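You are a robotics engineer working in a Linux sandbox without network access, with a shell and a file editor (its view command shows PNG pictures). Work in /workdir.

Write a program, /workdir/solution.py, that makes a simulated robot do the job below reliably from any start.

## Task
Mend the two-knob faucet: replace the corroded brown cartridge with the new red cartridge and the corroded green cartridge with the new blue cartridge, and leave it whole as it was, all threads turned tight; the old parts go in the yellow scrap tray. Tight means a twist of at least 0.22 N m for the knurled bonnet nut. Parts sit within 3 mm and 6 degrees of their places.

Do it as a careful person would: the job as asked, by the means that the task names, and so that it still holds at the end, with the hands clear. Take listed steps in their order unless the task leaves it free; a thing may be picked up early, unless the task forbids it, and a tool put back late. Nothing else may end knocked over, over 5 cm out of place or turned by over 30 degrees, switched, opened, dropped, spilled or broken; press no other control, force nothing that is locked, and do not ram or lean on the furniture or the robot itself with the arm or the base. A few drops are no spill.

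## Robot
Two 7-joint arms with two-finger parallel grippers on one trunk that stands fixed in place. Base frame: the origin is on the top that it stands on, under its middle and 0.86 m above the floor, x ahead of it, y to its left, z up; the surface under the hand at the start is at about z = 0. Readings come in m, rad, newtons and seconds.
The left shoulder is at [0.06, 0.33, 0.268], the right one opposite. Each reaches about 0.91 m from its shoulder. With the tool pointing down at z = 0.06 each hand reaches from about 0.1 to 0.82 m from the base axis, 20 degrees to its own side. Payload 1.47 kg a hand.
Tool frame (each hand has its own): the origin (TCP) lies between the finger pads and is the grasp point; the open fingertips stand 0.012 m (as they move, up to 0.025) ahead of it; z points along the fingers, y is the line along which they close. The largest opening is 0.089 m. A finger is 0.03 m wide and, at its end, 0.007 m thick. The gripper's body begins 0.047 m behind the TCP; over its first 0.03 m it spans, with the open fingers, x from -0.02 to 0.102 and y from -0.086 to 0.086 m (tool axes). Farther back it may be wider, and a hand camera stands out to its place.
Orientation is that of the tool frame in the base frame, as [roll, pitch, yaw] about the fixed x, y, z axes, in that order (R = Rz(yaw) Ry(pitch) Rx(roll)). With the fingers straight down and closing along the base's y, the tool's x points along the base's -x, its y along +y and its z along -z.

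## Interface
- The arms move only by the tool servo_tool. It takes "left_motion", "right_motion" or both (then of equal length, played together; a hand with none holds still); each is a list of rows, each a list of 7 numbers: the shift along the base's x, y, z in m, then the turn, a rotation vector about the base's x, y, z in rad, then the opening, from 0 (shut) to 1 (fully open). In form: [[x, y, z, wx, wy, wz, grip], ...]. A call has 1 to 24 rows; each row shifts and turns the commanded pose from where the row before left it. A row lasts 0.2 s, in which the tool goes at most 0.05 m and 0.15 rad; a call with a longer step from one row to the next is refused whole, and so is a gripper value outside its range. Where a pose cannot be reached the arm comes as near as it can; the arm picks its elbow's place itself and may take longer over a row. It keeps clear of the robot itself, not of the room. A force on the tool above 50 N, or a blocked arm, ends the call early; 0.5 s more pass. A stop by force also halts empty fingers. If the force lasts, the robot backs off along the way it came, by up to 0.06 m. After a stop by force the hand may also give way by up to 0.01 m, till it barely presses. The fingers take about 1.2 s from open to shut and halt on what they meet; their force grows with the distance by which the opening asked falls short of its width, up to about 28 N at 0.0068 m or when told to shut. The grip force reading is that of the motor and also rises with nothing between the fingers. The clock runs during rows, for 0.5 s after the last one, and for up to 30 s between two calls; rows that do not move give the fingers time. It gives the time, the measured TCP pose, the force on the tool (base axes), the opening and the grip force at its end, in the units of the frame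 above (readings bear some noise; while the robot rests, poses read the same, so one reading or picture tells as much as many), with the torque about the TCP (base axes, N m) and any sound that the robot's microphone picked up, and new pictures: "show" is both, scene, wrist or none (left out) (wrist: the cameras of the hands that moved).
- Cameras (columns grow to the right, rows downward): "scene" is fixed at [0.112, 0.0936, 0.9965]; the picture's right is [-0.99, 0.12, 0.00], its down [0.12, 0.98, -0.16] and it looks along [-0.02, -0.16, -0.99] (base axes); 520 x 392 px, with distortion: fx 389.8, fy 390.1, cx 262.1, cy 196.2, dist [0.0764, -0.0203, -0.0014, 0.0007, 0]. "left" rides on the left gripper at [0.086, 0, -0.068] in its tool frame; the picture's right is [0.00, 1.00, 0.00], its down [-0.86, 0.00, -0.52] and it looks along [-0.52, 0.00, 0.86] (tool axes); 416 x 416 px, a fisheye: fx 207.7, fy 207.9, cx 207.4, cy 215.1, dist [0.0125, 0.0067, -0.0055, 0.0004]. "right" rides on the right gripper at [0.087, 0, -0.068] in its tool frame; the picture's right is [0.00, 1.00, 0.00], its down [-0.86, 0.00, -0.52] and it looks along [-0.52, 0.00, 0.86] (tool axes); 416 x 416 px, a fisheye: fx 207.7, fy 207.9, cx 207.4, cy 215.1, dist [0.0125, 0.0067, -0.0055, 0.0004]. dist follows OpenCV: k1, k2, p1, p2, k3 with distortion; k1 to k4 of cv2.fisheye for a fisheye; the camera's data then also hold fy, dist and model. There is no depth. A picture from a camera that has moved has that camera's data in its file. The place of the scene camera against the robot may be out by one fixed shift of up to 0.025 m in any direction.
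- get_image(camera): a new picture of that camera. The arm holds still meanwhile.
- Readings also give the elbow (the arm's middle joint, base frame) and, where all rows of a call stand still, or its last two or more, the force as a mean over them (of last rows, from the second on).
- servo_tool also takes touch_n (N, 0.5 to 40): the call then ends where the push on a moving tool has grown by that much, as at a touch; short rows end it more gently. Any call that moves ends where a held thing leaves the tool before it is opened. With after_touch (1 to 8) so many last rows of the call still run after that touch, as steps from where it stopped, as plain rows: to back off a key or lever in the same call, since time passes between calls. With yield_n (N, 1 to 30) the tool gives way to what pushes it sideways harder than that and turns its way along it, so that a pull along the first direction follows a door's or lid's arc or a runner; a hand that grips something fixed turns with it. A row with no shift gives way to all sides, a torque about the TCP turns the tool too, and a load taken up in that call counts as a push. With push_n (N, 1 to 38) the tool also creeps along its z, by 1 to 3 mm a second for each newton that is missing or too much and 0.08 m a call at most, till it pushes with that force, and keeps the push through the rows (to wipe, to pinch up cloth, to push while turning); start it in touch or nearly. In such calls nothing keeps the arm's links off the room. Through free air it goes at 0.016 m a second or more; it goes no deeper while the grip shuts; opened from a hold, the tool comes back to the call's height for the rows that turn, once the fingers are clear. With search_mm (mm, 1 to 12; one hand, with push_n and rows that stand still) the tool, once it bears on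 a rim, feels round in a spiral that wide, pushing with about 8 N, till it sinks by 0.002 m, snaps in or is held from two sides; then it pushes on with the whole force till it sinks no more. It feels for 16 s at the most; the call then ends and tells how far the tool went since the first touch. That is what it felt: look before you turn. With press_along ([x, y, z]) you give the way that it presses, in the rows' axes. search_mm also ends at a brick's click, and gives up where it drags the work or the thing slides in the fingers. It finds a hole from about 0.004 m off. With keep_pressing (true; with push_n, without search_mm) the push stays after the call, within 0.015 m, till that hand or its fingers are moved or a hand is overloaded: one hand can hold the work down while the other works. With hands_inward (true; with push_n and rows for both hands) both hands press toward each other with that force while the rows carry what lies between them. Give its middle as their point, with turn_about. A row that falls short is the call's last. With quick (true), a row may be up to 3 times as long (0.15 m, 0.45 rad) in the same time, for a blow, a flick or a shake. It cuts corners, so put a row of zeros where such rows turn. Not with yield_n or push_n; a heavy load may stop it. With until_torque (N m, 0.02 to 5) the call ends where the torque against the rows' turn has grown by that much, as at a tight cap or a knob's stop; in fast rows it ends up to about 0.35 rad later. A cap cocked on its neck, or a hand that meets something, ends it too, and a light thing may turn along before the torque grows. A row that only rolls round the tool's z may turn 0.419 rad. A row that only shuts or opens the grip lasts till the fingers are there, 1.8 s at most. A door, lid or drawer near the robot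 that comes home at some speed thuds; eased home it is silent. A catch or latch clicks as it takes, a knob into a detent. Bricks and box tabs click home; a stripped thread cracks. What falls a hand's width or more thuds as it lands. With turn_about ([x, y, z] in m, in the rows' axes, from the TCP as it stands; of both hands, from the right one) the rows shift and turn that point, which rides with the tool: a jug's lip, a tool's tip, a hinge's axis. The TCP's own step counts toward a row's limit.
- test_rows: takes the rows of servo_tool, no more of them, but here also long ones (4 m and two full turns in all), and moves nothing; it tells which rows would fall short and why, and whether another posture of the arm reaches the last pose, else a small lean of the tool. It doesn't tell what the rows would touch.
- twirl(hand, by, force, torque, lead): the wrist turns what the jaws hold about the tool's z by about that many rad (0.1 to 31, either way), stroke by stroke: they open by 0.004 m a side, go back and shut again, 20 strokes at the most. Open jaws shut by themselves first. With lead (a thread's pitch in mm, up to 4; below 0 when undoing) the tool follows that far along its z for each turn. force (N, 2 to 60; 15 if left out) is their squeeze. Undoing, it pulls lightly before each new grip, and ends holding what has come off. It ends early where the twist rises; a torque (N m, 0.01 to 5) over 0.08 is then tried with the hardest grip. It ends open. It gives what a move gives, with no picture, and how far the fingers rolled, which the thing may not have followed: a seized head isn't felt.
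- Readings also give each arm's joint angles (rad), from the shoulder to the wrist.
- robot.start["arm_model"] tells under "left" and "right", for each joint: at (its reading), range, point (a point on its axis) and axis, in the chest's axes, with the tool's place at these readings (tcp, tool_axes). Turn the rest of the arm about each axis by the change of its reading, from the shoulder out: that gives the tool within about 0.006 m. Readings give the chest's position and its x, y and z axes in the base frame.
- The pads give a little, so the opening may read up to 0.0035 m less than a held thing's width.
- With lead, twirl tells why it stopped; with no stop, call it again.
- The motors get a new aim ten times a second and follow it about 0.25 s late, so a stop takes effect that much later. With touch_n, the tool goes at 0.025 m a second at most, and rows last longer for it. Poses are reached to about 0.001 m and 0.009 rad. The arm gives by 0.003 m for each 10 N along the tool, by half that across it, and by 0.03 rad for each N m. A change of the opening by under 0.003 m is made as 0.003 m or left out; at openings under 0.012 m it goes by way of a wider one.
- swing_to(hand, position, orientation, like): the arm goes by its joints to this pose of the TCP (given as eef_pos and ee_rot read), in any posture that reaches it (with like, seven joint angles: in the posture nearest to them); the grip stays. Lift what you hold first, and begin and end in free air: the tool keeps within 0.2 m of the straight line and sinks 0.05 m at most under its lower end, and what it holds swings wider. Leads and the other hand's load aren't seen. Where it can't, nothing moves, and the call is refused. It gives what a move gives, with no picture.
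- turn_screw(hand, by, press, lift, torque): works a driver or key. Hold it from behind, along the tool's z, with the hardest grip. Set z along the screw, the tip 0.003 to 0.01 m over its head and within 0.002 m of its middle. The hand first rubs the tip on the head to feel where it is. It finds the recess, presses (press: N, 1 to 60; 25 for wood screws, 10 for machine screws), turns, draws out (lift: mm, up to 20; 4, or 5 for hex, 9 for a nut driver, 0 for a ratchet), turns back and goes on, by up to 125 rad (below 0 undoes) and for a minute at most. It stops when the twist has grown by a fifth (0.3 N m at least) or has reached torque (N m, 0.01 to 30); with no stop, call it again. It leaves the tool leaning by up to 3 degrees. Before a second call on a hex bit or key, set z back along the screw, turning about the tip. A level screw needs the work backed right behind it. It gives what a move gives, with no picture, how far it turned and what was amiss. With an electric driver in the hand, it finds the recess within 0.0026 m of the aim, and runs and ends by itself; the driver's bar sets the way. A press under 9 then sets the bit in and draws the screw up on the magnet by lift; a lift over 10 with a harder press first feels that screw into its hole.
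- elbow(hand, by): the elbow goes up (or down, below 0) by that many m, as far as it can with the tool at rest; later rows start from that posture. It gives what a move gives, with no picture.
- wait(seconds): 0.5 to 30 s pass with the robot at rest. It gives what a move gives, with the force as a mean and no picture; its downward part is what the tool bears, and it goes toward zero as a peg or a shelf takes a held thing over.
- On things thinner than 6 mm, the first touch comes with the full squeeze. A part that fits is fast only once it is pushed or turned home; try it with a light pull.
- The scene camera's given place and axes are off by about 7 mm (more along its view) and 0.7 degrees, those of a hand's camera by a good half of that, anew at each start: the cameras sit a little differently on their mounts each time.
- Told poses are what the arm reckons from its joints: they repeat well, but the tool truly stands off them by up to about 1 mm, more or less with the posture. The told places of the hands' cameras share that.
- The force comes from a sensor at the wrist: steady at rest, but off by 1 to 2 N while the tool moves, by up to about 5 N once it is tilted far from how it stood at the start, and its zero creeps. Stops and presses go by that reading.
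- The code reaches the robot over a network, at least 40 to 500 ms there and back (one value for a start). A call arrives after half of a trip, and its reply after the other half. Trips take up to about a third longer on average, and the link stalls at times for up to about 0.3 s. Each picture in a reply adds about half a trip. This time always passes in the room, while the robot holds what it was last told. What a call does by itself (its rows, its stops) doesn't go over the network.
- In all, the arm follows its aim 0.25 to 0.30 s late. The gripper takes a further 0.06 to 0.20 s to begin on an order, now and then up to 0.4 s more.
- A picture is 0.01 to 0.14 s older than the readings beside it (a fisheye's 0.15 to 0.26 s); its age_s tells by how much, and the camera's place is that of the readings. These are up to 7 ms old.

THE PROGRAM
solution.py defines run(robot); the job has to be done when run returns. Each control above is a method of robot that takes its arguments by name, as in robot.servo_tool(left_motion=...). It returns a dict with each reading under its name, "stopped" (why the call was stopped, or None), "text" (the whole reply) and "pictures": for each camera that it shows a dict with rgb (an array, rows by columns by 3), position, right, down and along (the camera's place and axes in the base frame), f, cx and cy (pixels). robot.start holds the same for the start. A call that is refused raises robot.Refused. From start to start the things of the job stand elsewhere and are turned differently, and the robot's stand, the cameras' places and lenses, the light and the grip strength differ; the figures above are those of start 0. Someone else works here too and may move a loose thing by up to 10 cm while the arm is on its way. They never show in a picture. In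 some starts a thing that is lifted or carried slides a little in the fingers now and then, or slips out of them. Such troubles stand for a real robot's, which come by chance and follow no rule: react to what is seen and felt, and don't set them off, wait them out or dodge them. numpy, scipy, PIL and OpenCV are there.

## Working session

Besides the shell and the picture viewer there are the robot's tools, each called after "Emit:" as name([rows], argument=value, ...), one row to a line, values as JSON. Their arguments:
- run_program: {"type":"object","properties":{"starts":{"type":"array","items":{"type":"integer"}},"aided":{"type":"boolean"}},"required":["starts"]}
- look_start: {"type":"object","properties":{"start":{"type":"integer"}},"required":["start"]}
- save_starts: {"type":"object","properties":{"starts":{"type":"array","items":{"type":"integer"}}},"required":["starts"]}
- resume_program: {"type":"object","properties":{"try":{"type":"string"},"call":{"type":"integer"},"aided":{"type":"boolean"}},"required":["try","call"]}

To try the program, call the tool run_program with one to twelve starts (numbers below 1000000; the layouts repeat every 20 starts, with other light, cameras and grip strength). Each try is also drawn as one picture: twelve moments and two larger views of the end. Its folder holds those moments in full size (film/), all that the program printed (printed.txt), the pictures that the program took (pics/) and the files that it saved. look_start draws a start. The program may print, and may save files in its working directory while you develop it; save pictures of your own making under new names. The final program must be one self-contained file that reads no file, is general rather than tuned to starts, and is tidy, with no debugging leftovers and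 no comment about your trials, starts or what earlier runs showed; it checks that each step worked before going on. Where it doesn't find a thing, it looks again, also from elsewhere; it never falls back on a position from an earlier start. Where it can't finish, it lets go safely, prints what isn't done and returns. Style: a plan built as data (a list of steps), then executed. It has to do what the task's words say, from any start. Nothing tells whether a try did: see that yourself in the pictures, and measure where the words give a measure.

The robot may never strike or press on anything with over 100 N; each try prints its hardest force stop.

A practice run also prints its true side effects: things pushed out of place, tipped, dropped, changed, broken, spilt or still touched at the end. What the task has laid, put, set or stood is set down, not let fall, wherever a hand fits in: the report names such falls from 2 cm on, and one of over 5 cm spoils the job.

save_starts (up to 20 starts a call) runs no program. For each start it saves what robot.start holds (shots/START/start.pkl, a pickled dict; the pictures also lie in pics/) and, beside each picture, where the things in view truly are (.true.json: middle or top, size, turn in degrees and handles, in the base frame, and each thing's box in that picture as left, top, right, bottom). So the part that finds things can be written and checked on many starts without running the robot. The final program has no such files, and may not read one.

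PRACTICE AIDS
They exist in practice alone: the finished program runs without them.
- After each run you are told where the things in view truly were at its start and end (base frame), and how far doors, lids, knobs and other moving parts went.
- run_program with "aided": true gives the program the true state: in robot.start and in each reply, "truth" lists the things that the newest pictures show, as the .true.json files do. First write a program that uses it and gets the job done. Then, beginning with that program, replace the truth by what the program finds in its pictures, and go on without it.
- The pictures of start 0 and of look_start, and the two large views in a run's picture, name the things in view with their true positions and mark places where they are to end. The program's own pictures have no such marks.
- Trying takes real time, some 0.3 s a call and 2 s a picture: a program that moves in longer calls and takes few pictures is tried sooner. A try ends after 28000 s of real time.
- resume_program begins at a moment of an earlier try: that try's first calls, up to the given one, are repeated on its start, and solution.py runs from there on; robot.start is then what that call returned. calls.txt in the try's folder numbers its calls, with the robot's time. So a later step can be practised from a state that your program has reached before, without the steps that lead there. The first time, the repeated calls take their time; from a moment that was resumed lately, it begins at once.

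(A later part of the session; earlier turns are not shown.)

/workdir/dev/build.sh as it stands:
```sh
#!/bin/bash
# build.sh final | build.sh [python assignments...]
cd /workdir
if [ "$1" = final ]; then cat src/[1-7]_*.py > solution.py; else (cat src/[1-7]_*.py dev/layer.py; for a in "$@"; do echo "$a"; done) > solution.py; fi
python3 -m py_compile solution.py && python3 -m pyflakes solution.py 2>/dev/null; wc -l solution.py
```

```bash
cd /workdir && cat src/7_job*; cat dev/layer.py; cat dev/ol.py
```

```text
# ---------------------------------------------------------------- the work on the faucet

STROKE = 5.2            # rad that the wrist turns a nut with one grip
LEAD = 0.00024          # m that a nut moves for each rad
TIGHT = 0.42            # N m at the wrist, well over the 0.22 that are asked


class Plumber(Handler):
    """The steps of the job; each can be begun again from whatever state a failed attempt has left."""

    def take_hold(self, part, hover=HOVER, arms=None):
        """Grip a part on its seat; give the hand."""
        arm, pose, _ = self.reach(self.grips(part, arms or self.arms), hover, part.kind.opening, but=self.fitted(part))
        self.lower_around(arm, part, pose)
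        self.shut_on(arm, part)
        return arm

    def fitted(self, part):
        """A part, with those on its valve that lie between the fingers when it is gripped."""
        return [part] + [other for other in self.parts.values()
                         if other.side == part.side and other.place == "seat" and other.kind.name == "cartridge"]

    def hold_board(self, arm):
        """Poise a hand over its own side of the faucet: over the knob, or else astride the bare stem."""
        on_knob = self.parts["red knob" if arm.sign > 0 else "blue knob"].place == "seat"
        rot = self.faucet.rot @ turn(AHEAD, -arm.sign * 0.45) @ down(-arm.sign * math.pi / 2)
        spot = self.faucet((0, arm.sign * VALVE, 0.122) if on_knob else (0, arm.sign * (VALVE + 0.004), 0.089))
        pose = Pose(spot - rot @ (0.015, 0, 0.025), rot)
        self.rest(self.other(arm))
        arm.asked_gap = 0.0 if on_knob else 0.022
        if not self.travel(arm, pose.raised(0.035), [pose]):
            raise Trouble("no hand finds a way to hold the faucet down")
        arm.move(pose.raised(0.006))

    def pull_knob(self, knob):
        """Pull a knob off while the other hand holds the faucet down."""
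        self.sight_faucet()
        arm = self.arms[knob.side > 0]
        helper, grip = self.other(arm), top_grip(knob, -arm.sign * math.pi / 2)
        self.hold_board(helper)
        arm.asked_gap = knob.kind.opening
        if not self.travel(arm, (knob.pose @ grip).raised(HOVER), [knob.pose @ grip]):
            raise Trouble(f"no hand finds a way to the {knob.name}")
        self.confirm(arm, knob)
        self.lower_around(arm, knob, knob.pose @ grip)
        if not helper.rise(-0.02, touch_n=3)["stopped"]:
            raise Trouble("the helping hand did not find the faucet")
        helper.stay(6, push_n=25, keep_pressing=True, press_along=[0, 0, -1])
        self.shut_on(arm, knob)
        self.hold(arm, knob)
        try:
            self.lift(arm, 0.034, step=0.0025)
        finally:
            helper.path([helper.pose.raised(0.04), Pose(helper.pos + (0, helper.sign * 0.15, 0.1), helper.aim.rot)])
        if arm.force[2] < -6:
            arm.load, knob.place = None, "seat"
            raise Trouble(f"the {knob.name} did not come off")

    def lift_cover(self, cover):
        arm = self.take_hold(cover)
        self.hold(arm, cover)
        self.lift(arm, 0.08, step=0.012)

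    def unscrew(self, nut):
        """Undo a nut stroke by stroke, till a light tug shows that it is free, and lift it over the stem."""
        self.sight_faucet()
        arm = self.take_hold(nut)
        for stroke in range(8):
            self.regrip(arm, nut, 1, min(stroke * STROKE * LEAD, 0.005))
            arm.roll(STROKE, 1.4 * STROKE * LEAD)
            arm.rise(0.003)
            if arm.force[2] > -2.5:
                nut.pose = upright(at_height(arm.pos, arm.pos[2] - nut.kind.grip[2]))
                self.hold(arm, nut)
                return self.lift(arm, 0.05, step=0.012)
        raise Trouble(f"the {nut.name} does not come off")

    def regrip(self, arm, nut, way, height):
        """Open, wind the wrist back for a stroke in this direction, and grip the nut at a height above its seat."""
        pos = self.seat(nut)(nut.kind.grip) + (height - 0.0015) * UP
        arm.jaws(nut.kind.opening)
        arm.move(Pose(pos, levelled(arm.aim.rot)))
        arm.wind_back(way)
        arm.trim()
        self.shut_on(arm, nut)

    def pull_cartridge(self, cartridge):
        self.sight_faucet()
        arm = self.take_hold(cartridge)
        self.hold(arm, cartridge)
        self.lift(arm, 0.036, step=0.004, yield_n=1.5)

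    def take_off(self, part):
        """Take a part off the faucet and stand it aside."""
        if part.place == "seat":
            {"knob": self.pull_knob, "cover": self.lift_cover, "nut": self.unscrew,
             "cartridge": self.pull_cartridge}[part.kind.name](part)
        self.park(part)

    def in_tray(self, part):
        tray = self.parts["tray"]
        return np.all(np.abs(tray.pose.inverse()(part.pose(part.points))[:, :2]) < tray.points.max(0)[:2])

    def scrap(self, old):
        """Draw an old cartridge out and stand it in the tray."""
        tray = self.parts["tray"]
        if old.place == "seat":
            self.pull_cartridge(old)
        elif old.place != "hand":
            self.stand_up(old)
        arm = self.pick(old)
        for _ in range(3):
            if tray.place is None:
                self.locate(tray)
            others = [part.pose.pos for part in self.parts.values() if part.place == "tray"]
            spots = [tray.pose((x, y, TRAY_FLOOR)) for x in (-0.012, 0.012) for y in (-0.027, 0.027)]
            places = [(upright(spot, yaw), 0) for spot in spots for yaw in around(12)
                      if all(apart(spot, other) > 0.035 for other in others)]
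            pose = self.carry(arm, places, 0.08, but=[tray])
            within = tray.pose.inverse() @ pose
            if self.confirm(arm, tray):
                return self.set_down(arm, tray.pose @ within, "tray")
            tray.place = None
        raise Trouble("the tray is not where it was seen")

    def bring(self, part, yaws, hover):
        """Fetch a loose part and hold it over its seat; give the hand and its pose once the part is down."""
        if part.place != "hand":
            self.sight_faucet()
        arm = self.pick(part)
        places = [(self.seat(part) @ upright((0, 0, 0), yaw), cost) for yaw, cost in yaws]
        return arm, self.carry(arm, places, hover, but=self.fitted(part))

    def feel_in(self, arm, pose, within, push):
        """Lower the held part, feeling for the way in, till it is within this much of its seat."""
        arm.trim()
        arm.move(pose.raised(-0.004), touch_n=2.5)
        for searches in range(4):
            self.check_load(arm)
            if arm.pos[2] < pose.pos[2] + within:
                return
            if searches < 3:
                arm.stay(3, push_n=push, search_mm=3)
        raise Trouble(f"the {arm.load.name} does not go onto its seat")

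    def leave_seated(self, arm):
        arm.load.pose = self.seat(arm.load)
        self.let_go(arm, "seat")

    def press(self, part, force):
        """Press on a seated part's top with shut fingers; give how far it then stands proud, and what was heard."""
        top = self.seat(part)((0, 0, part.points[:, 2].max() + tip_reach(0)))
        options = [Option(arm, Pose(top, down(yaw))) for arm in self.arms for yaw in around(12)]
        arm, pose, _ = self.reach(options, 0.03, 0.0, but=[part])
        arm.trim()
        arm.move(pose.raised(-0.006), touch_n=3)
        heard = arm.stay(8, push_n=force)["text"]
        arm.move(pose.raised(0.008))
        arm.move(pose.raised(-0.006), touch_n=3)
        proud = arm.pos[2] - pose.pos[2]
        arm.move(pose.raised(0.03))
        return proud, heard

    def insert(self, new):
        """Put a new cartridge into its valve and press it home."""
        if new.place != "seat":
            self.stand_up(new)
            arm, pose = self.bring(new, [(yaw, 0) for yaw in around(12)], 0.04)
            self.feel_in(arm, pose, 0.008, 22)
            self.leave_seated(arm)
        if abs(self.press(new, 25)[0]) > 0.002:
            self.take_off(new)
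            raise Trouble(f"the {new.name} does not sit home")

    def screw_on(self, nut):
        """Set a nut on its thread, run it down and turn it tight."""
        if nut.place == "seat":
            self.sight_faucet()
            arm = self.take_hold(nut)
        else:
            arm, pose = self.bring(nut, [(yaw, 0) for yaw in around(12)], 0.062)
            arm.wind_back(-1)
            pose = Pose(self.seat(nut).pos - arm.aim.rot @ arm.load_pose.pos, arm.aim.rot)
            arm.move(Pose(at_height(pose.pos, arm.aim.pos[2]), pose.rot))
            self.feel_in(arm, pose, 0.0055, 8)
            arm.load, nut.place, nut.pose = None, "seat", self.seat(nut)
        for stroke in range(7):
            if stroke or arm.sign * arm.joints[6] < 2.5:
                self.regrip(arm, nut, -1, max(0.004 - stroke * STROKE * LEAD, 0))
            if "torque" in (arm.roll(-STROKE, until_torque=0.15, push_n=3)["stopped"] or ""):
                break
        twist = self.tighten(arm, nut)
        arm.jaws(nut.kind.opening)
        arm.rise(0.06, step=0.02)
        if twist < 0.3:
            self.take_off(nut)
            raise Trouble(f"the {nut.name} does not get tight")

    def tighten(self, arm, nut):
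        """Turn a run-down nut in small steps; give the greatest twist that it took."""
        self.regrip(arm, nut, -1, -0.001)
        twist = 0.0
        for _ in range(25):
            arm.roll(-0.05)
            twist = max(twist, arm.torque[2])
            if twist >= TIGHT:
                break
        return twist

    def fit_cover(self, cover):
        """Lower the cover over the stems, and centre it in its play."""
        if cover.place == "seat":
            self.take_off(cover)
        arm, pose = self.bring(cover, [(0, 0)], 0.082)
        self.feel_in(arm, pose, 0.003, 8)
        arm.move(Pose(at_height(pose.pos, arm.pos[2] + 0.0005), pose.rot), touch_n=4)
        self.leave_seated(arm)

    def fit_knob(self, knob):
        """Set a knob on its stem and press it till it snaps on."""
        if knob.place != "seat":
            arm, pose = self.bring(knob, [(yaw, abs(yaw)) for yaw in around(24)], 0.036)
            self.feel_in(arm, pose, 0.009, 8)
            self.leave_seated(arm)
        proud, heard = self.press(knob, 38)
        if abs(proud) > 0.002 or not ("snap" in heard or self.is_fast(knob)):
            self.take_off(knob)
            raise Trouble(f"the {knob.name} does not snap on")

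    def is_fast(self, knob):
        """Try a seated knob with a light pull."""
        arm = self.take_hold(knob)
        before = arm.force[2]
        arm.rise(0.002)
        pull = before - arm.force[2]
        arm.rise(-0.002)
        arm.jaws(knob.kind.opening)
        arm.rise(HOVER, step=0.02)
        return pull > 2

    def inspect(self):
        """Look at the finished faucet and at the tray, and take the hands away."""
        self.sight_faucet()
        for arm in self.arms:
            self.rest(arm)


PLAN = [
    ("survey",),
    ("stand_up", "red cartridge"), ("stand_up", "blue cartridge"),
    ("take_off", "blue knob"), ("take_off", "red knob"), ("take_off", "cover"),
    ("take_off", "red nut"), ("scrap", "brown cartridge"), ("insert", "red cartridge"), ("screw_on", "red nut"),
    ("take_off", "blue nut"), ("scrap", "green cartridge"), ("insert", "blue cartridge"), ("screw_on", "blue nut"),
    ("fit_cover", "cover"), ("fit_knob", "red knob"), ("fit_knob", "blue knob"),
    ("inspect",),
]
ATTEMPTS = 5


def attempt(plumber, action, *names):
    """Do one step, backing off and beginning it again after trouble; tell whether it got done."""
    for _ in range(ATTEMPTS):
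        try:
            getattr(plumber, action)(*(plumber.parts[name] for name in names))
            return True
        except (Trouble, plumber.robot.Refused) as trouble:
            print(f"{action} {' '.join(names)}: {trouble}")
            with suppress(Trouble, plumber.robot.Refused):
                plumber.back_off()
    return False


def run(robot):
    plumber = Plumber(robot)
    for done, step in enumerate(PLAN):
        if not attempt(plumber, *step):
            for arm in plumber.arms:
                if arm.load:
                    attempt(plumber, "park", arm.load.name)
            print("Not done:", "; ".join(" ".join(step) for step in PLAN[done:]))
            return
    print("The faucet is mended.")


# ================================================================ practice layer
import pickle, time, traceback, functools, os, sys
np.set_printoptions(precision=4, suppress=True, linewidth=250, legacy='1.25')
LOG = open('log.txt', 'a', buffering=1)
def log(*a): print(*a, file=LOG)
DEPTH = [0]; NCALL = [0]; NVIEW = [0]; TRUTH = {}; B = [None]
TN = {'cover': 'chrome spout cover', 'tray': 'yellow scrap tray', 'red knob': 'red faucet knob', 'blue knob': 'blue faucet knob',
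      'red nut': 'knurled bonnet nut', 'blue nut': 'knurled bonnet nut', 'red cartridge': 'new red cartridge', 'blue cartridge': 'new blue cartridge',
      'brown cartridge': 'corroded brown cartridge', 'green cartridge': 'corroded green cartridge'}
MID = {'cover': (-0.034, 0, 0.052), 'tray': (0, 0, 0.011), 'knob': (0, 0, 0.016), 'nut': (0, 0, 0.0085), 'cartridge': (0, 0, 0.03)}
def ind(): return '  ' * DEPTH[0]
def true_of(part, near):
    c = [t for t in B[0].readings.get('truth') or [] if t['name'] == TN[part.name]]
    return min(c, key=lambda t: np.linalg.norm(vec(*t['centre']) - near)) if c else None
def err(part, pose):
    if pose is None: return 'no pose'
    m = pose(MID[part.kind.name]); t = true_of(part, m)
    s = '%s tilt %.0f' % (np.round(m, 3), math.degrees(pose.tilt))
    return s + (' ERR %s ttilt %s tyaw %s' % (np.round((m - t['centre']) * 1000, 1), t.get('tilt'), t.get('yaw')) if t else '')
class Spy:
    def __init__(self, robot): self.r = robot; self.start = robot.start; self.Refused = robot.Refused
    def __getattr__(self, name):
        def f(**k):
            try: reply = getattr(self.r, name)(**k)
            except self.r.Refused as e:
                log(ind(), 'REFUSED', name, e); raise
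            NCALL[0] += 1
            if name == 'test_rows':
                if 'fall short' in reply['text']: log(ind(), '  test:', reply['text'][:200].replace('\n', ' '))
            elif name not in ('wait', 'get_image'):
                h = 'left' if 'left_motion' in k or k.get('hand') == 'left' else 'right'
                rows = np.array(k.get(h + '_motion', [[0] * 7]))
                extra = [x for x in reply['text'].split('\n') if not x.startswith(('left_', 'right_', 'chest', 'time', 'stopped', 'taken', 'stops so'))]
                st = (reply['stopped'] or '').replace('the force on the tool changed by as much as was asked', 'TOUCH').split('; the commanded')[0]
                log(ind(), '#%d' % NCALL[0], h[0], 't%.0f' % reply['time'], name if name != 'servo_tool' else '', len(rows), {a: b for a, b in k.items() if 'motion' not in a} or '',
                    np.array(reply[h + '_eef_pos']), 'j7 %.2f' % reply[h + '_joint angles'][6], 'F', reply[h + '_wrist_force'], 'Tz', reply[h + '_ft_torque'][2], 'g', reply[h + '_finger_gap'], st[:150], str(extra)[:200] if extra else '')
            return reply
        return f
def trace(cls, name, after=None):
    inner = getattr(cls, name)
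    @functools.wraps(inner)
    def outer(self, *a, **k):
        desc = ' '.join(x.name if isinstance(x, Part) else x.side if isinstance(x, Arm) else x if isinstance(x, str) else '' for x in a)
        log(ind() + '>', name, desc, 'cpu%.0f' % time.process_time()); DEPTH[0] += 1
        try: out = inner(self, *a, **k)
        except Trouble as e:
            log(ind(), 'TROUBLE', e); raise
        finally: DEPTH[0] -= 1
        if after: log(ind() + '<', name, after(self, out, *a))
        return out
    setattr(cls, name, outer)
def ferr(b, *_):
    t = [t for t in b.readings.get('truth') or [] if t['name'] == 'faucet body']
    return '%s yaw %.3f' % (b.faucet.pos, rotvec(b.faucet.rot)[2]) + (' ERR %s tyaw %s' % (np.round((b.faucet.pos - t[0]['centre'])[:2] * 1000, 1), t[0]['yaw']) if t else '')
LAST = [None]
_view = Arm.view
def view(self):
    v = _view(self); NVIEW[0] += 1; LAST[0] = v
    pickle.dump({'pic': v.picture, 'rot': v.tool, 'pos': self.pos, 'side': self.side, 'err': self.camera_error, 'gains': self.camera_gains, 'gap': self.gap,
                 'truth': self.readings.get('truth'), 'faucet': B[0].faucet and tuple(B[0].faucet),
                 'parts': {n: (p.place, p.pose and tuple(p.pose)) for n, p in B[0].parts.items()}}, open('v%03d.pkl' % NVIEW[0], 'wb'))
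    log(ind(), 'view', NVIEW[0], ('HELD ' + self.load.name + ' ' + err(self.load, self.pose @ self.load_pose)) if self.load else '')
    return v
Arm.view = view
for n in ('survey', 'stand_up', 'take_off', 'scrap', 'insert', 'screw_on', 'fit_cover', 'fit_knob', 'inspect', 'pick', 'park', 'set_down', 'take_hold', 'hold_board',
          'lower_around', 'bring', 'feel_in', 'regrip', 'back_off', 'rest'):
    if n != 'rest': trace(Plumber, n)
for n in ('tighten', 'is_fast'): trace(Plumber, n, lambda b, out, *a: out)
trace(Plumber, 'press', lambda b, out, *a: (round(out[0], 4), 'snap' in out[1]))
trace(Plumber, 'sight_faucet', ferr)
trace(Plumber, 'calibrate', lambda b, out, arm, views: '%s cam %s gains %s' % (ferr(b), np.round(arm.camera_error * 1000, 1), np.round(arm.camera_gains, 2)))
trace(Plumber, 'locate', lambda b, out, part: err(part, part.pose))
trace(Plumber, 'ranked', lambda b, out, part, views: [('%.2f' % support(views, part.kind.marks, p), err(part, p)) for p in out])
trace(Plumber, 'confirm', lambda b, out, arm, part: (out, 'q %.2f' % LAST[0].quality(part.kind.marks, part.pose), err(part, part.pose)))
def save_state(b, index):
    pickle.dump({'index': index, 'calls': NCALL[0], 'faucet': b.faucet and tuple(b.faucet), 'keep_out': b.keep_out, 'model': b.readings['arm_model'],
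                 'parts': {n: (p.place, p.pose and tuple(p.pose)) for n, p in b.parts.items()},
                 'arms': [dict(aim=tuple(a.aim), asked_gap=a.asked_gap, camera_error=a.camera_error, camera_gains=a.camera_gains, resting=a.resting) for a in b.arms]},
                open('state%02d.pkl' % index, 'wb'))
_attempt = attempt
def attempt(plumber, *step):
    B[0] = plumber
    if step in FULL_PLAN: save_state(plumber, FULL_PLAN.index(step))
    log('=====', step, 'calls', NCALL[0], 't', plumber.readings['time'], 'real', time.strftime('%H:%M:%S'))
    return _attempt(plumber, *step)
FULL_PLAN = list(PLAN)
_run = run
def run(robot):
    global PLAN
    spy = Spy(robot)
    if globals().get('RESUME'):
        st = pickle.load(open(RESUME, 'rb')); spy.start = dict(robot.start, arm_model=st['model']); NCALL[0] = st['calls']
        PLAN = PLAN[st['index']:]; init = Plumber.__init__
        def again(b, r):
            init(b, r); b.faucet, b.keep_out = Pose(*st['faucet']), st['keep_out']
            for n, (place, pose) in st['parts'].items(): b.parts[n].place, b.parts[n].pose = place, pose and Pose(*pose)
            for a, d in zip(b.arms, st['arms']): a.__dict__.update(d); a.aim = Pose(*a.aim)
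        Plumber.__init__ = again
    if globals().get('UNTIL'): PLAN = [s for s in PLAN if FULL_PLAN.index(s) < UNTIL]
    try: _run(spy)
    except Exception:
        traceback.print_exc(); traceback.print_exc(file=LOG)
    log('END', time.strftime('%H:%M:%S'))
import pickle,time,json,glob,os,sys
for f in sorted(glob.glob('/workdir/src/[1-7]_*.py')): exec(compile(open(f).read(),f,'exec'))
np.set_printoptions(precision=4,suppress=True,linewidth=200,legacy='1.25')
class Fake:
    Refused=RuntimeError
    def __init__(s,n): s.start=pickle.load(open(f'/workdir/shots/{n%20}/start.pkl','rb'))
def load(run,cls=None):
    n=int(run.split('start')[-1]); D=pickle.load(open(f'/workdir/runs/{run}/views.pkl','rb')); T=D['truth']
    b=(cls or Finder)(Fake(n)); V=D['views']
    vs=[View(d['pic'],d['rot']) for d in V]
    p=b.faucet_in(vs[:2]) or b.faucet_in(vs[:2]+vs[-4:]); b.set_faucet(p); out=[]; b.est=[]
    for arm in b.arms[::-1]:
        out+=b.calibrate(arm,[v for v,d in zip(vs,V) if d['tag'] in ('cal','sweep','start') and d['side']==arm.side]); b.est.append(b.faucet)
    return b,out,T
RUNS=['015_start0','015_start4']+[os.path.basename(r) for r in sorted(glob.glob('/workdir/runs/016_*'))]

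def overlay(view,marks,pose,half=30,z=5,line=True):
    c=np.round(view.project(pose(marks[0].points.mean(0)))).astype(int); M=np.array([[z,0,-(c[0]-half)*z+0.],[0,z,-(c[1]-half)*z]])
    im=cv2.warpAffine(np.clip(view.picture['rgb']*view.gains,0,255).astype(np.uint8),M,(2*half*z,)*2,flags=cv2.INTER_CUBIC)[:,:,::-1].copy()
    for m in marks:
        if m.weight>=0 and line: cv2.polylines(im,[cv2.convexHull(np.round(view.project(pose(m.points))*z+M[:,2]).astype(np.int32))],True,(0,255,0),1)
    cv2.putText(im,'%.2f'%view.quality(marks,pose),(2,12),0,0.45,(255,255,0),1)
    return im
def sheet(ims,cols):
    while len(ims)%cols: ims.append(np.zeros_like(ims[0]))
    cv2.imwrite('/workdir/dev/m.png',np.vstack([np.hstack(ims[i:i+cols]) for i in range(0,len(ims),cols)]))
_ALL=None
def quick(run,cls=None):
    global _ALL
    if _ALL is None: _ALL=pickle.load(open('/workdir/dev/all.pkl','rb'))
    D=_ALL[run]; b=(cls or Finder)(Fake(int(run.split('start')[-1]))); b.set_faucet(Pose(*D['faucet']))
    for a,(e,g) in zip(b.arms,D['err']): a.camera_error,a.camera_gains=e,g
    return b,[View(p,t,*D['err'][s]) for (p,t),s in zip(D['views'],D['sides'])],D['T']
def state(run,index,joints=None):
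    st=pickle.load(open(f'/workdir/runs/{run}/state{index:02d}.pkl','rb')); f=Fake(int(run.split('start')[-1])); f.start['arm_model']=st['model']
    b=Plumber(f); b.faucet,b.keep_out=Pose(*st['faucet']),st['keep_out']
    for n,(place,pose) in st['parts'].items(): b.parts[n].place,b.parts[n].pose=place,pose and Pose(*pose)
    for a,d in zip(b.arms,st['arms']):
        a.__dict__.update(d); a.aim=Pose(*a.aim); q=a.chain.posture(a.aim)
        if q is not None: b.readings[a.side+'_joint angles']=q
    return b
def vload(run,i):
    d=pickle.load(open(f'/workdir/runs/{run}/v{i:03d}.pkl','rb')); v=View(d['pic'],d['rot'],d['err'],d['gains']); v.d=d; return v
def why(b,arm,goal,then=()):
    rel=b.relief(); detour=[vec(max(pos[0],0.26),*pos[1:]) for pos in (arm.aim.pos,goal.pos)]; out=[]
    for corners in ([],detour):
        for w in (0,1,-1):
            poses=b.route(arm,corners,goal,w,rel)
            if poses is None: out.append('blocked'); continue
            checked=[*poses[:-1][::max(2,math.ceil(len(poses)/18))],goal,*then]; q=arm.joints; r=None
            for i,p in enumerate(checked):
                q2=arm.chain.solve(p,q,15)
                if q2 is None: r='ik %d/%d q=%s z=%.2f'%(i,len(checked),np.round(q,1),p.pos[2]); break
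                q=q2
            out.append(r or 'ok m=%.2f zmax %.2f'%(arm.chain.margin(q),max(p.pos[2] for p in poses)))
    return out
```

```bash
cd /workdir && dev/build.sh && cat dev/lg.sh
```

```text
1507 solution.py
#!/bin/bash
cut -c1-${W:-230} "$1" | sed -e 's/ \([rl]\) t \([0-9]*\)[.0-9]* / \1\2 /; s/  */ /g; s/e \[0. 0. 0.\] //; s/row [0-9]* ([a-z]* hand): //; s/the force on the tool changed.*/TOUCH/; s/\[ /[/g; s/ \]/]/g'
```

Emit:
run_program(starts=[6,0,14,7], aided=true)

```text
start 6: the program ran to its end; ended at 312 s after 204 calls; force stops 0; side effects: fc knob cold is still touched; picture: runs/019_start6/film.png
truly, at the start (base frame, m): new red cartridge middle [0.266, -0.179, 0.042], turned 45.0 degrees; new blue cartridge middle [0.342, -0.227, 0.042], turned -171.0 degrees; chrome spout cover middle [0.301, -0.03, 0.096], turned -90.0 degrees; red faucet knob middle [0.335, 0.021, 0.106], turned -90.0 degrees; blue faucet knob middle [0.335, -0.081, 0.106], turned -90.0 degrees; scrap top [0.345, 0.178, 0.016], turned -90.0 degrees; brush washer key middle [0.46, -0.17, 0.038], slid to -0.0 (shut 0.0, open 0.003); brush washer middle [0.513, -0.19, 0.073], turned -90.0 degrees; toothbrush dock plug middle [0.726, -0.29, 0.192], turned -90.0 degrees; faucet body middle [0.335, -0.03, 0.045], turned -90.0 degrees; water flosser plug middle [0.726, -0.35, 0.192], turned -90.0 degrees; shaker start key middle [0.46, 0.015, 0.035], slid to -0.0 (shut 0.0, open 0.003); shaker cradle middle [0.505, -0.002, 0.049], turned to -0.0 degrees (shut 0.0, open 8.0); flosser wand middle [0.471, -0.54, 0.126], turned -90.0 degrees; yellow scrap tray middle [0.345, 0.178, 0.023], turned -90.0 degrees; flosser switch middle [0.492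, -0.485, 0.038], turned to -0.0 degrees (shut 0.0, open 50.0)
truly, at the end (base frame, m): new red cartridge middle [0.266, -0.179, 0.042], turned 45.0 degrees; new blue cartridge middle [0.342, -0.227, 0.042], turned -171.0 degrees; chrome spout cover middle [0.301, -0.03, 0.096], turned -90.0 degrees; red faucet knob middle [0.335, 0.021, 0.106], turned -90.0 degrees; blue faucet knob middle [0.334, -0.081, 0.441], turned -90.0 degrees; corroded green cartridge middle [0.334, -0.081, 0.082], turned -90.0 degrees; scrap top [0.345, 0.178, 0.016], turned -90.0 degrees; gel nail swatch middle [0.272, 0.43, 0.004], turned 0.0 degrees; filling jug middle [0.307, 0.629, 0.063], turned 100.0 degrees; gel nail swatch middle [0.272, 0.37, 0.004], turned 0.0 degrees; wax warmer lid middle [0.55, 0.59, 0.12], turned to -0.0 degrees (shut 0.0, open 105.0); gel nail swatch middle [0.272, 0.31, 0.004], turned 0.0 degrees; nail lamp middle [0.483, 0.36, 0.042], turned -90.0 degrees; wax warmer dial middle [0.458, 0.59, 0.034], turned to 0.0 degrees (shut 0.0, open 200.0); wax pot middle [0.55, 0.574, 0.089], turned -90.0 degrees; wax warmer middle [0.547, 0.59, 0.057], turned -90.0 degrees
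truly, parts that move: brush washer key slides from 0 (shut) to 3 (open) mm: -0 at the start, -0 to -0 on the way, -0 at the end; shaker start key slides from 0 (shut) to 3 (open) mm: -0 at the start, -0 to -0 on the way, -0 at the end; shaker cradle turns from 0 (shut) to 8 (open) degrees: -0 at the start, -0 to -0 on the way, -0 at the end; flosser switch turns from 0 (shut) to 50 (open) degrees: -0 at the start, -0 to -0 on the way, -0 at the end; nail lamp timer key slides from 0 (shut) to 3 (open) mm: -0 at the start, -0 to -0 on the way, -0 at the end; charger switch turns from 0 (shut) to 50 (open) degrees: -0 at the start, -0 to -0 on the way, -0 at the end; wax warmer lid turns from 0 (shut) to 105 (open) degrees: -0 at the start, -0 to -0 on the way, -0 at the end; wax warmer dial turns from 0 (shut) to 200 (open) degrees: 0 at the start, 0 to 0 on the way, 0 at the end
take_off blue knob: the left hand did not get through: out of reach
take_off blue knob: the left hand did not get through: out of reach
take_off blue knob: the left hand did not get through: out of reach
take_off blue knob: the left hand did not get through: out of reach
take_off blue knob: the left hand did not get through: out of reach
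park blue knob: the left hand did not get through: out of reach
park blue knob: the left hand did not get through: out of reach
park blue knob: the left hand did not get through: out of reach
park blue knob: the left hand did not get through: out of reach
park blue knob: the left hand did not get through: out of reach
Not done: take_off blue knob; take_off red knob; take_off cover; take_off red nut; scrap brown cartridge; insert red cartridge; screw_on red nut; take_off blue nut; scrap green cartridge; insert blue cartridge; screw_on blue nut; fit_cover cover; fit_knob red knob; fit_knob blue knob; inspect

start 0: the program ran to its end; ended at 258 s after 194 calls; force stops 0; side effects: none; picture: runs/019_start0/film.png
truly, at the start (base frame, m): new red cartridge middle [0.096, -0.238, 0.01], turned -89.0 degrees; new blue cartridge middle [0.134, -0.143, 0.03], turned 150.0 degrees; chrome spout cover middle [0.251, 0.02, 0.096], turned -90.0 degrees; red faucet knob middle [0.285, 0.071, 0.106], turned -90.0 degrees; blue faucet knob middle [0.285, -0.031, 0.106], turned -90.0 degrees; scrap top [0.295, 0.228, 0.016], turned -90.0 degrees; yellow scrap tray middle [0.295, 0.228, 0.023], turned -90.0 degrees; shaker start key middle [0.41, 0.065, 0.035], slid to -0.0 (shut 0.0, open 0.003); shaker cradle middle [0.455, 0.048, 0.049], turned to -0.0 degrees (shut 0.0, open 8.0); faucet body middle [0.285, 0.02, 0.045], turned -90.0 degrees; brush washer key middle [0.41, -0.12, 0.038], slid to -0.0 (shut 0.0, open 0.003); battery charger middle [0.493, 0.2, 0.024], turned -90.0 degrees; rechargeable battery middle [0.486, 0.004, 0.058], turned 0.0 degrees; brush washer plug middle [0.676, 0.16, 0.192], turned -90.0 degrees; battery charger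 plug middle [0.676, 0.22, 0.192], turned -90.0 degrees; polish shaker middle [0.448, 0.04, 0.03], turned -90.0 degrees
truly, at the end (base frame, m): new red cartridge middle [0.096, -0.238, 0.01], turned -89.0 degrees; new blue cartridge middle [0.134, -0.143, 0.03], turned 150.0 degrees; chrome spout cover middle [0.251, 0.02, 0.096], turned -90.0 degrees; red faucet knob middle [0.285, 0.071, 0.106], turned -90.0 degrees; blue faucet knob middle [0.285, -0.031, 0.106], turned -90.0 degrees; scrap top [0.295, 0.228, 0.016], turned -90.0 degrees; flosser wand middle [0.421, -0.49, 0.126], turned -90.0 degrees; flosser switch middle [0.442, -0.435, 0.038], turned to -0.0 degrees (shut 0.0, open 50.0); beaker middle [0.21, -0.47, 0.043], turned 0.0 degrees; nail lamp middle [0.433, 0.41, 0.042], turned -90.0 degrees; water flosser middle [0.501, -0.46, 0.088], turned -90.0 degrees; gel nail swatch middle [0.222, 0.36, 0.004], turned 0.0 degrees; yellow scrap tray middle [0.295, 0.228, 0.023], turned -90.0 degrees; flosser hose middle [0.532, -0.542, 0.023]; charger switch middle [0.465, 0.24, 0.027], turned to -0.0 degrees (shut 0.0, open 50.0); toothbrush dock middle [0.54, -0.3, 0.021], turned -90.0 degrees
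truly, parts that move: shaker start key slides from 0 (shut) to 3 (open) mm: -0 at the start, -0 to -0 on the way, -0 at the end; shaker cradle turns from 0 (shut) to 8 (open) degrees: -0 at the start, -0 to -0 on the way, -0 at the end; brush washer key slides from 0 (shut) to 3 (open) mm: -0 at the start, -0 to -0 on the way, -0 at the end; flosser switch turns from 0 (shut) to 50 (open) degrees: -0 at the start, -0 to -0 on the way, -0 at the end; nail lamp timer key slides from 0 (shut) to 3 (open) mm: -0 at the start, -0 to -0 on the way, -0 at the end; wax warmer lid turns from 0 (shut) to 105 (open) degrees: -0 at the start, -0 to -0 on the way, -0 at the end; charger switch turns from 0 (shut) to 50 (open) degrees: -0 at the start, -0 to -0 on the way, -0 at the end
stand_up red cartridge: no hand finds a way there
stand_up red cartridge: no hand finds a way there
stand_up red cartridge: no hand finds a way there
stand_up red cartridge: no hand finds a way there
stand_up red cartridge: no hand finds a way there
Not done: stand_up red cartridge; stand_up blue cartridge; take_off blue knob; take_off red knob; take_off cover; take_off red nut; scrap brown cartridge; insert red cartridge; screw_on red nut; take_off blue nut; scrap green cartridge; insert blue cartridge; screw_on blue nut; fit_cover cover; fit_knob red knob; fit_knob blue knob; inspect

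start 14: the program ran to its end; ended at 273 s after 226 calls; force stops 0; side effects: none; picture: runs/019_start14/film.png
truly, at the start (base frame, m): new red cartridge middle [0.341, -0.051, 0.042], turned 24.0 degrees; new blue cartridge middle [0.279, -0.176, 0.042], turned -36.0 degrees; chrome spout cover middle [0.251, -0.03, 0.096], turned -90.0 degrees; red faucet knob middle [0.285, 0.021, 0.106], turned -90.0 degrees; blue faucet knob middle [0.285, -0.081, 0.106], turned -90.0 degrees; scrap top [0.172, -0.018, 0.016], turned 9.0 degrees; toothbrush dock plug middle [0.676, -0.29, 0.192], turned -90.0 degrees; water flosser plug middle [0.676, -0.35, 0.192], turned -90.0 degrees; flosser wand middle [0.421, -0.54, 0.126], turned -90.0 degrees; brush washer middle [0.463, -0.19, 0.073], turned -90.0 degrees; brush washer key middle [0.41, -0.17, 0.038], slid to -0.0 (shut 0.0, open 0.003); toothbrush dock middle [0.54, -0.35, 0.021], turned -90.0 degrees; flosser switch middle [0.442, -0.485, 0.038], turned to -0.0 degrees (shut 0.0, open 50.0); toothbrush dock cord middle [0.647, -0.309, 0.06]; water flosser middle [0.501, -0.51, 0.088], turned -90.0 degrees; water flosser cord middle [0.635, -0.41, 0.048]
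truly, at the end (base frame, m): new red cartridge middle [0.341, -0.051, 0.042], turned 24.0 degrees; new blue cartridge middle [0.279, -0.176, 0.042], turned -36.0 degrees; chrome spout cover middle [0.251, -0.03, 0.096], turned -90.0 degrees; red faucet knob middle [0.285, 0.021, 0.106], turned -90.0 degrees; blue faucet knob middle [0.285, -0.081, 0.106], turned -90.0 degrees; scrap top [0.172, -0.018, 0.016], turned 9.0 degrees; flosser wand middle [0.421, -0.54, 0.126], turned -90.0 degrees; nail lamp timer key middle [0.448, 0.388, 0.086], slid to -0.0 (shut 0.0, open 0.003); flosser switch middle [0.442, -0.485, 0.038], turned to -0.0 degrees (shut 0.0, open 50.0); beaker middle [0.21, -0.52, 0.043], turned 0.0 degrees; nail lamp middle [0.433, 0.36, 0.042], turned -90.0 degrees; water flosser middle [0.501, -0.51, 0.088], turned -90.0 degrees; gel nail swatch middle [0.222, 0.43, 0.004], turned 0.0 degrees; gel nail swatch middle [0.222, 0.37, 0.004], turned 0.0 degrees; wax warmer middle [0.497, 0.59, 0.057], turned -90.0 degrees; gel nail swatch middle [0.222, 0.31, 0.004], turned 0.0 degrees
truly, parts that move: brush washer key slides from 0 (shut) to 3 (open) mm: -0 at the start, -0 to -0 on the way, -0 at the end; flosser switch turns from 0 (shut) to 50 (open) degrees: -0 at the start, -0 to -0 on the way, -0 at the end; shaker cradle turns from 0 (shut) to 8 (open) degrees: -0 at the start, -0 to -0 on the way, -0 at the end; shaker start key slides from 0 (shut) to 3 (open) mm: -0 at the start, -0 to -0 on the way, -0 at the end; nail lamp timer key slides from 0 (shut) to 3 (open) mm: -0 at the start, -0 to -0 on the way, -0 at the end; wax warmer lid turns from 0 (shut) to 105 (open) degrees: -0 at the start, -0 to -0 on the way, -0 at the end; wax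 warmer dial turns from 0 (shut) to 200 (open) degrees: 0 at the start, 0 to 0 on the way, 0 at the end; charger switch turns from 0 (shut) to 50 (open) degrees: -0 at the start, -0 to -0 on the way, -0 at the end
take_off blue knob: no hand finds a way to hold the faucet down
take_off blue knob: no hand finds a way to hold the faucet down
take_off blue knob: no hand finds a way to hold the faucet down
take_off blue knob: no hand finds a way to hold the faucet down
take_off blue knob: no hand finds a way to hold the faucet down
Not done: take_off blue knob; take_off red knob; take_off cover; take_off red nut; scrap brown cartridge; insert red cartridge; screw_on red nut; take_off blue nut; scrap green cartridge; insert blue cartridge; screw_on blue nut; fit_cover cover; fit_knob red knob; fit_knob blue knob; inspect

start 7: the program ran to its end; ended at 402 s after 290 calls; force stops 0; side effects: fc new cold is still touched; picture: runs/019_start7/film.png
truly, at the start (base frame, m): new red cartridge middle [0.1, -0.076, 0.01], turned 86.0 degrees; new blue cartridge middle [0.372, -0.193, 0.026], turned 107.0 degrees; chrome spout cover middle [0.251, -0.08, 0.096], turned -90.0 degrees; red faucet knob middle [0.285, -0.029, 0.106], turned -90.0 degrees; blue faucet knob middle [0.285, -0.131, 0.106], turned -90.0 degrees; scrap top [0.295, 0.128, 0.016], turned -90.0 degrees; brush washer key middle [0.41, -0.22, 0.038], slid to -0.0 (shut 0.0, open 0.003); brush washer middle [0.463, -0.24, 0.073], turned -90.0 degrees; toothbrush dock plug middle [0.676, -0.34, 0.192], turned -90.0 degrees; water flosser plug middle [0.676, -0.4, 0.192], turned -90.0 degrees; shaker cradle middle [0.455, -0.052, 0.049], turned to -0.0 degrees (shut 0.0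, open 8.0); rechargeable battery middle [0.486, -0.096, 0.058], turned 0.0 degrees; shaker start key middle [0.41, -0.035, 0.035], slid to -0.0 (shut 0.0, open 0.003); brush washer plug middle [0.676, 0.06, 0.192], turned -90.0 degrees; charger switch middle [0.465, 0.14, 0.027], turned to -0.0 degrees (shut 0.0, open 50.0); battery charger plug middle [0.676, 0.12, 0.192], turned -90.0 degrees
truly, at the end (base frame, m): new red cartridge middle [0.191, 0.09, 0.042], turned -21.0 degrees; new blue cartridge middle [0.308, -0.291, 0.139], turned 0.0 degrees; chrome spout cover middle [0.251, -0.08, 0.096], turned -90.0 degrees; red faucet knob middle [0.285, -0.029, 0.106], turned -90.0 degrees; blue faucet knob middle [0.285, -0.131, 0.106], turned -90.0 degrees; scrap top [0.295, 0.128, 0.016], turned -90.0 degrees; brush washer key middle [0.41, -0.22, 0.038], slid to -0.0 (shut 0.0, open 0.003); brush washer middle [0.463, -0.24, 0.073], turned -90.0 degrees; faucet body middle [0.285, -0.08, 0.045], turned -90.0 degrees; faucet repair board middle [0.245, -0.08, 0.02], turned -90.0 degrees; rechargeable battery middle [0.486, -0.096, 0.058], turned 0.0 degrees; filling jug middle [0.257, 0.579, 0.063], turned 100.0 degrees; toothbrush dock middle [0.54, -0.4, 0.021], turned -90.0 degrees; shaker cradle middle [0.455, -0.052, 0.049], turned to -0.0 degrees (shut 0.0, open 8.0); shaker start key middle [0.41, -0.035, 0.035], slid to -0.0 (shut 0.0, open 0.003); polish shaker middle [0.448, -0.06, 0.03], turned -90.0 degrees
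truly, parts that move: brush washer key slides from 0 (shut) to 3 (open) mm: -0 at the start, -0 to -0 on the way, -0 at the end; shaker cradle turns from 0 (shut) to 8 (open) degrees: -0 at the start, -0 to -0 on the way, -0 at the end; shaker start key slides from 0 (shut) to 3 (open) mm: -0 at the start, -0 to -0 on the way, -0 at the end; charger switch turns from 0 (shut) to 50 (open) degrees: -0 at the start, -0 to -0 on the way, -0 at the end; flosser switch turns from 0 (shut) to 50 (open) degrees: -0 at the start, -0 to -0 on the way, -0 at the end; nail lamp timer key slides from 0 (shut) to 3 (open) mm: -0 at the start, -0 to -0 on the way, -0 at the end; wax warmer lid turns from 0 (shut) to 105 (open) degrees: -0 at the start, -0 to -0 on the way, -0 at the end; wax warmer dial turns from 0 (shut) to 200 (open) degrees: 0 at the start, 0 to 0 on the way, 0 at the end
stand_up blue cartridge: the blue cartridge does not stay upright
stand_up blue cartridge: no hand finds a way there
stand_up blue cartridge: no hand finds a way there
stand_up blue cartridge: no hand finds a way there
stand_up blue cartridge: no hand finds a way there
park blue cartridge: no hand finds a way there
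park blue cartridge: no hand finds a way there
park blue cartridge: no hand finds a way there
park blue cartridge: no hand finds a way there
park blue cartridge: no hand finds a way there
Not done: stand_up blue cartridge; take_off blue knob; take_off red knob; take_off cover; take_off red nut; scrap brown cartridge; insert red cartridge; screw_on red nut; take_off blue nut; scrap green cartridge; insert blue cartridge; screw_on blue nut; fit_cover cover; fit_knob red knob; fit_knob blue knob; inspect
```

```bash
cd /workdir && sed -n '/take_off.*blue knob/,$p' runs/019_start6/log.txt | cut -c1-260 | head -70
```

```text
===== ('take_off', 'blue knob') calls 143 t 206.0 real 18:44:13
> take_off blue knob cpu8
  > sight_faucet  cpu8
     #145 r t213  24  [ 0.3518 -0.0547  0.1857] j7 -0.84 F [-0.3, -0.7, 0.2] Tz 0.0 g 0.0888  ["right joints allow a turn about the tool's z of: [4.014, -2.269]"]
     #146 r t216  12  [0.3558 0.0287 0.1912] j7 -2.26 F [-0.3, -0.8, 0.1] Tz 0.0 g 0.0888  ["right joints allow a turn about the tool's z of: [5.236, -0.698]"]
     view 32 
     #150 r t220  5  [ 0.3552 -0.092   0.1914] j7 -2.38 F [-0.5, -0.3, 0.3] Tz 0.0 g 0.0888  ["right joints allow a turn about the tool's z of: [5.585, -0.698]"]
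     view 33 
  < sight_faucet [ 0.3358 -0.0295  0.    ] yaw 0.004 ERR [0.8 0.5] tyaw -90.0
  > hold_board left cpu8
     #154 r t226  13  [ 0.3296 -0.4424  0.3015] j7 -1.78 F [-0.4, -0.5, 0.2] Tz 0.0 g 0.0888  ["right joints allow a turn about the tool's z of: [6.283, -2.443]"]
     #156 l t233  24  [0.3354 0.0557 0.199 ] j7 1.35 F [0.0, 0.1, -0.6] Tz 0.01 g 0.0  ["left joints allow a turn about the tool's z of: [4.538, -1.92]"]
     #157 l t235  3  [0.3352 0.022  0.1867] j7 1.57 F [-0.1, -0.1, -0.3] Tz 0.03 g 0.0  ["left joints allow a turn about the tool's z of: [4.887, -1.571]"]
     #158 l t236  1  [0.3359 0.0225 0.1577] j7 1.53 F [-0.4, -0.3, -0.6] Tz 0.03 g 0.0  ["left joints allow a turn about the tool's z of: [4.712, -1.571]"]
   #160 r t242  24  [ 0.337  -0.0969  0.1739] j7 1.79 F [-0.2, -0.9, 0.1] Tz 0.0 g 0.056  ["right joints allow a turn about the tool's z of: [1.745, -5.236]"]
   #161 r t244  2  [ 0.3374 -0.0828  0.1645] j7 1.96 F [-0.1, -0.5, 0.4] Tz 0.0 g 0.056  ["right joints allow a turn about the tool's z of: [1.571, -5.236]"]
  > confirm right blue knob cpu8
     view 34 
  < confirm (True, 'q 0.77', '[ 0.334 -0.08   0.106] tilt 0 ERR [-0.7  0.9  0. ] ttilt 0 tyaw -90.0')
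  > lower_around right blue knob  cpu9
     #164 r t246  1  [ 0.3365 -0.0816  0.1642] j7 1.96 F [-0.3, -0.6, 0.4] Tz 0.0 g 0.056  ["right joints allow a turn about the tool's z of: [1.571, -5.236]"]
     #165 r t248  1  [ 0.3343 -0.0812  0.1635] j7 1.97 F [-0.3, -0.5, 0.2] Tz 0.0 g 0.056  ["right joints allow a turn about the tool's z of: [1.571, -5.411]"]
     #166 r t249  1  [ 0.3337 -0.0804  0.1635] j7 1.96 F [-0.1, -0.6, 0.3] Tz -0.01 g 0.056  ["right joints allow a turn about the tool's z of: [1.571, -5.236]"]
     #167 r t251  1 {'touch_n': 5} [ 0.3342 -0.0803  0.1187] j7 2.01 F [-0.3, -0.4, 0.2] Tz -0.01 g 0.056  ["right joints allow a turn about the tool's z of: [1.571, -5.236]"]
     #168 r t252  1  [ 0.3342 -0.0801  0.1177] j7 2.02 F [-0.4, -0.5, 0.3] Tz -0.01 g 0.056  ["right joints allow a turn about the tool's z of: [1.571, -5.236]"]
   #169 l t254  1 {'touch_n': 3} [0.3358 0.0224 0.1507] j7 1.52 F [-0.4, 0.3, 0.5] Tz 0.01 g 0.0 stopped in row 1 (left hand): TOUCH ["left joints allow a turn about the tool's z of: [4.712, -1.571]"]
   #170 l t256  6 {'push_n': 25, 'keep_pressing': True, 'press_along': [0, 0, -1]} [0.3361 0.0223 0.1505] j7 1.52 F [-10.7, 6.0, 24.6] Tz 0.02 g 0.0  ["left joints allow a turn about the tool's z of: [4.712, -1.571]"]
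   #171 r t258  1  [ 0.3348 -0.08    0.1182] j7 2.02 F [3.4, -1.0, 0.2] Tz 0.0 g 0.0404  ["right joints allow a turn about the tool's z of: [1.571, -5.236]"]
   #172 r t261  14  [ 0.334  -0.0801  0.1514] j7 1.98 F [-0.5, -0.5, -0.3] Tz -0.01 g 0.0404  ["right joints allow a turn about the tool's z of: [1.571, -5.236]", 'heard: pop']
   #173 l t263  5  [0.3354 0.1725 0.2396] j7 1.36 F [-0.3, 0.0, -0.4] Tz 0.02 g 0.0  ["left joints allow a turn about the tool's z of: [5.934, -2.094]"]
  > park blue knob cpu9
     #175 l t269  24  [0.3304 0.4188 0.2873] j7 -1.50 F [-0.2, 0.5, -0.2] Tz 0.0 g 0.0  ["left joints allow a turn about the tool's z of: [2.793, -6.283]"]
     #176 l t271  3  [0.3303 0.4398 0.2899] j7 -1.79 F [-0.1, 0.4, -0.2] Tz 0.0 g 0.0  ["left joints allow a turn about the tool's z of: [2.443, -6.283]"]
     TROUBLE the left hand did not get through: out of reach
   TROUBLE the left hand did not get through: out of reach
> back_off  cpu9
   #177 r t273  8 {'yield_n': 1.5} [ 0.3341 -0.0798  0.1819] j7 1.97 F [-0.2, -0.6, -0.4] Tz -0.01 g 0.0404  ["right joints allow a turn about the tool's z of: [1.571, -5.411]"]
> take_off blue knob cpu9
  > park blue knob cpu9
     #179 l t275  3  [0.3306 0.4398 0.29  ] j7 -1.79 F [-0.1, 0.3, -0.3] Tz 0.0 g 0.0  ["left joints allow a turn about the tool's z of: [2.443, -6.283]"]
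     TROUBLE the left hand did not get through: out of reach
   TROUBLE the left hand did not get through: out of reach
> back_off  cpu9
   #180 r t277  8 {'yield_n': 1.5} [ 0.3339 -0.0799  0.2123] j7 1.96 F [-0.2, -0.4, -0.2] Tz -0.01 g 0.0404  ["right joints allow a turn about the tool's z of: [1.571, -5.411]"]
> take_off blue knob cpu9
  > park blue knob cpu9
     #182 l t279  3  [0.3306 0.4398 0.29  ] j7 -1.79 F [-0.1, 0.2, -0.2] Tz 0.0 g 0.0  ["left joints allow a turn about the tool's z of: [2.443, -6.283]"]
     TROUBLE the left hand did not get through: out of reach
   TROUBLE the left hand did not get through: out of reach
> back_off  cpu9
   #183 r t282  8 {'yield_n': 1.5} [ 0.3346 -0.0804  0.2425] j7 1.96 F [-0.1, -0.1, -0.5] Tz -0.01 g 0.0404  ["right joints allow a turn about the tool's z of: [1.571, -5.411]"]
> take_off blue knob cpu9
  > park blue knob cpu9
     #185 l t284  3  [0.3306 0.4398 0.29  ] j7 -1.79 F [0.2, 0.4, -0.1] Tz -0.01 g 0.0  ["left joints allow a turn about the tool's z of: [2.443, -6.283]"]
     TROUBLE the left hand did not get through: out of reach
   TROUBLE the left hand did not get through: out of reach
> back_off  cpu9
   #186 r t286  8 {'yield_n': 1.5} [ 0.3339 -0.0804  0.2725] j7 1.96 F [-0.5, -0.4, -0.4] Tz -0.01 g 0.0404  ["right joints allow a turn about the tool's z of: [1.571, -5.411]"]
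> take_off blue knob cpu9
  > park blue knob cpu9
     #188 l t288  3  [0.3306 0.4398 0.29  ] j7 -1.79 F [-0.1, 0.4, -0.2] Tz 0.0 g 0.0  ["left joints allow a turn about the tool's z of: [2.443, -6.283]"]
     TROUBLE the left hand did not get through: out of reach
   TROUBLE the left hand did not get through: out of reach
> back_off  cpu9
   #189 r t290  8 {'yield_n': 1.5} [ 0.3336 -0.0803  0.3016] j7 1.97 F [-0.4, -0.6, -0.5] Tz -0.01 g 0.0404  ["right joints allow a turn about the tool's z of: [1.571, -5.411]"]
===== ('park', 'blue knob') calls 189 t 290.2 real 18:46:20
> park blue knob cpu9
   #191 l t292  3  [0.3306 0.4398 0.29  ] j7 -1.79 F [-0.1, 0.4, -0.3] Tz 0.0 g 0.0  ["left joints allow a turn about the tool's z of: [2.443, -6.283]"]
   TROUBLE the left hand did not get through: out of reach
> back_off  cpu9
```

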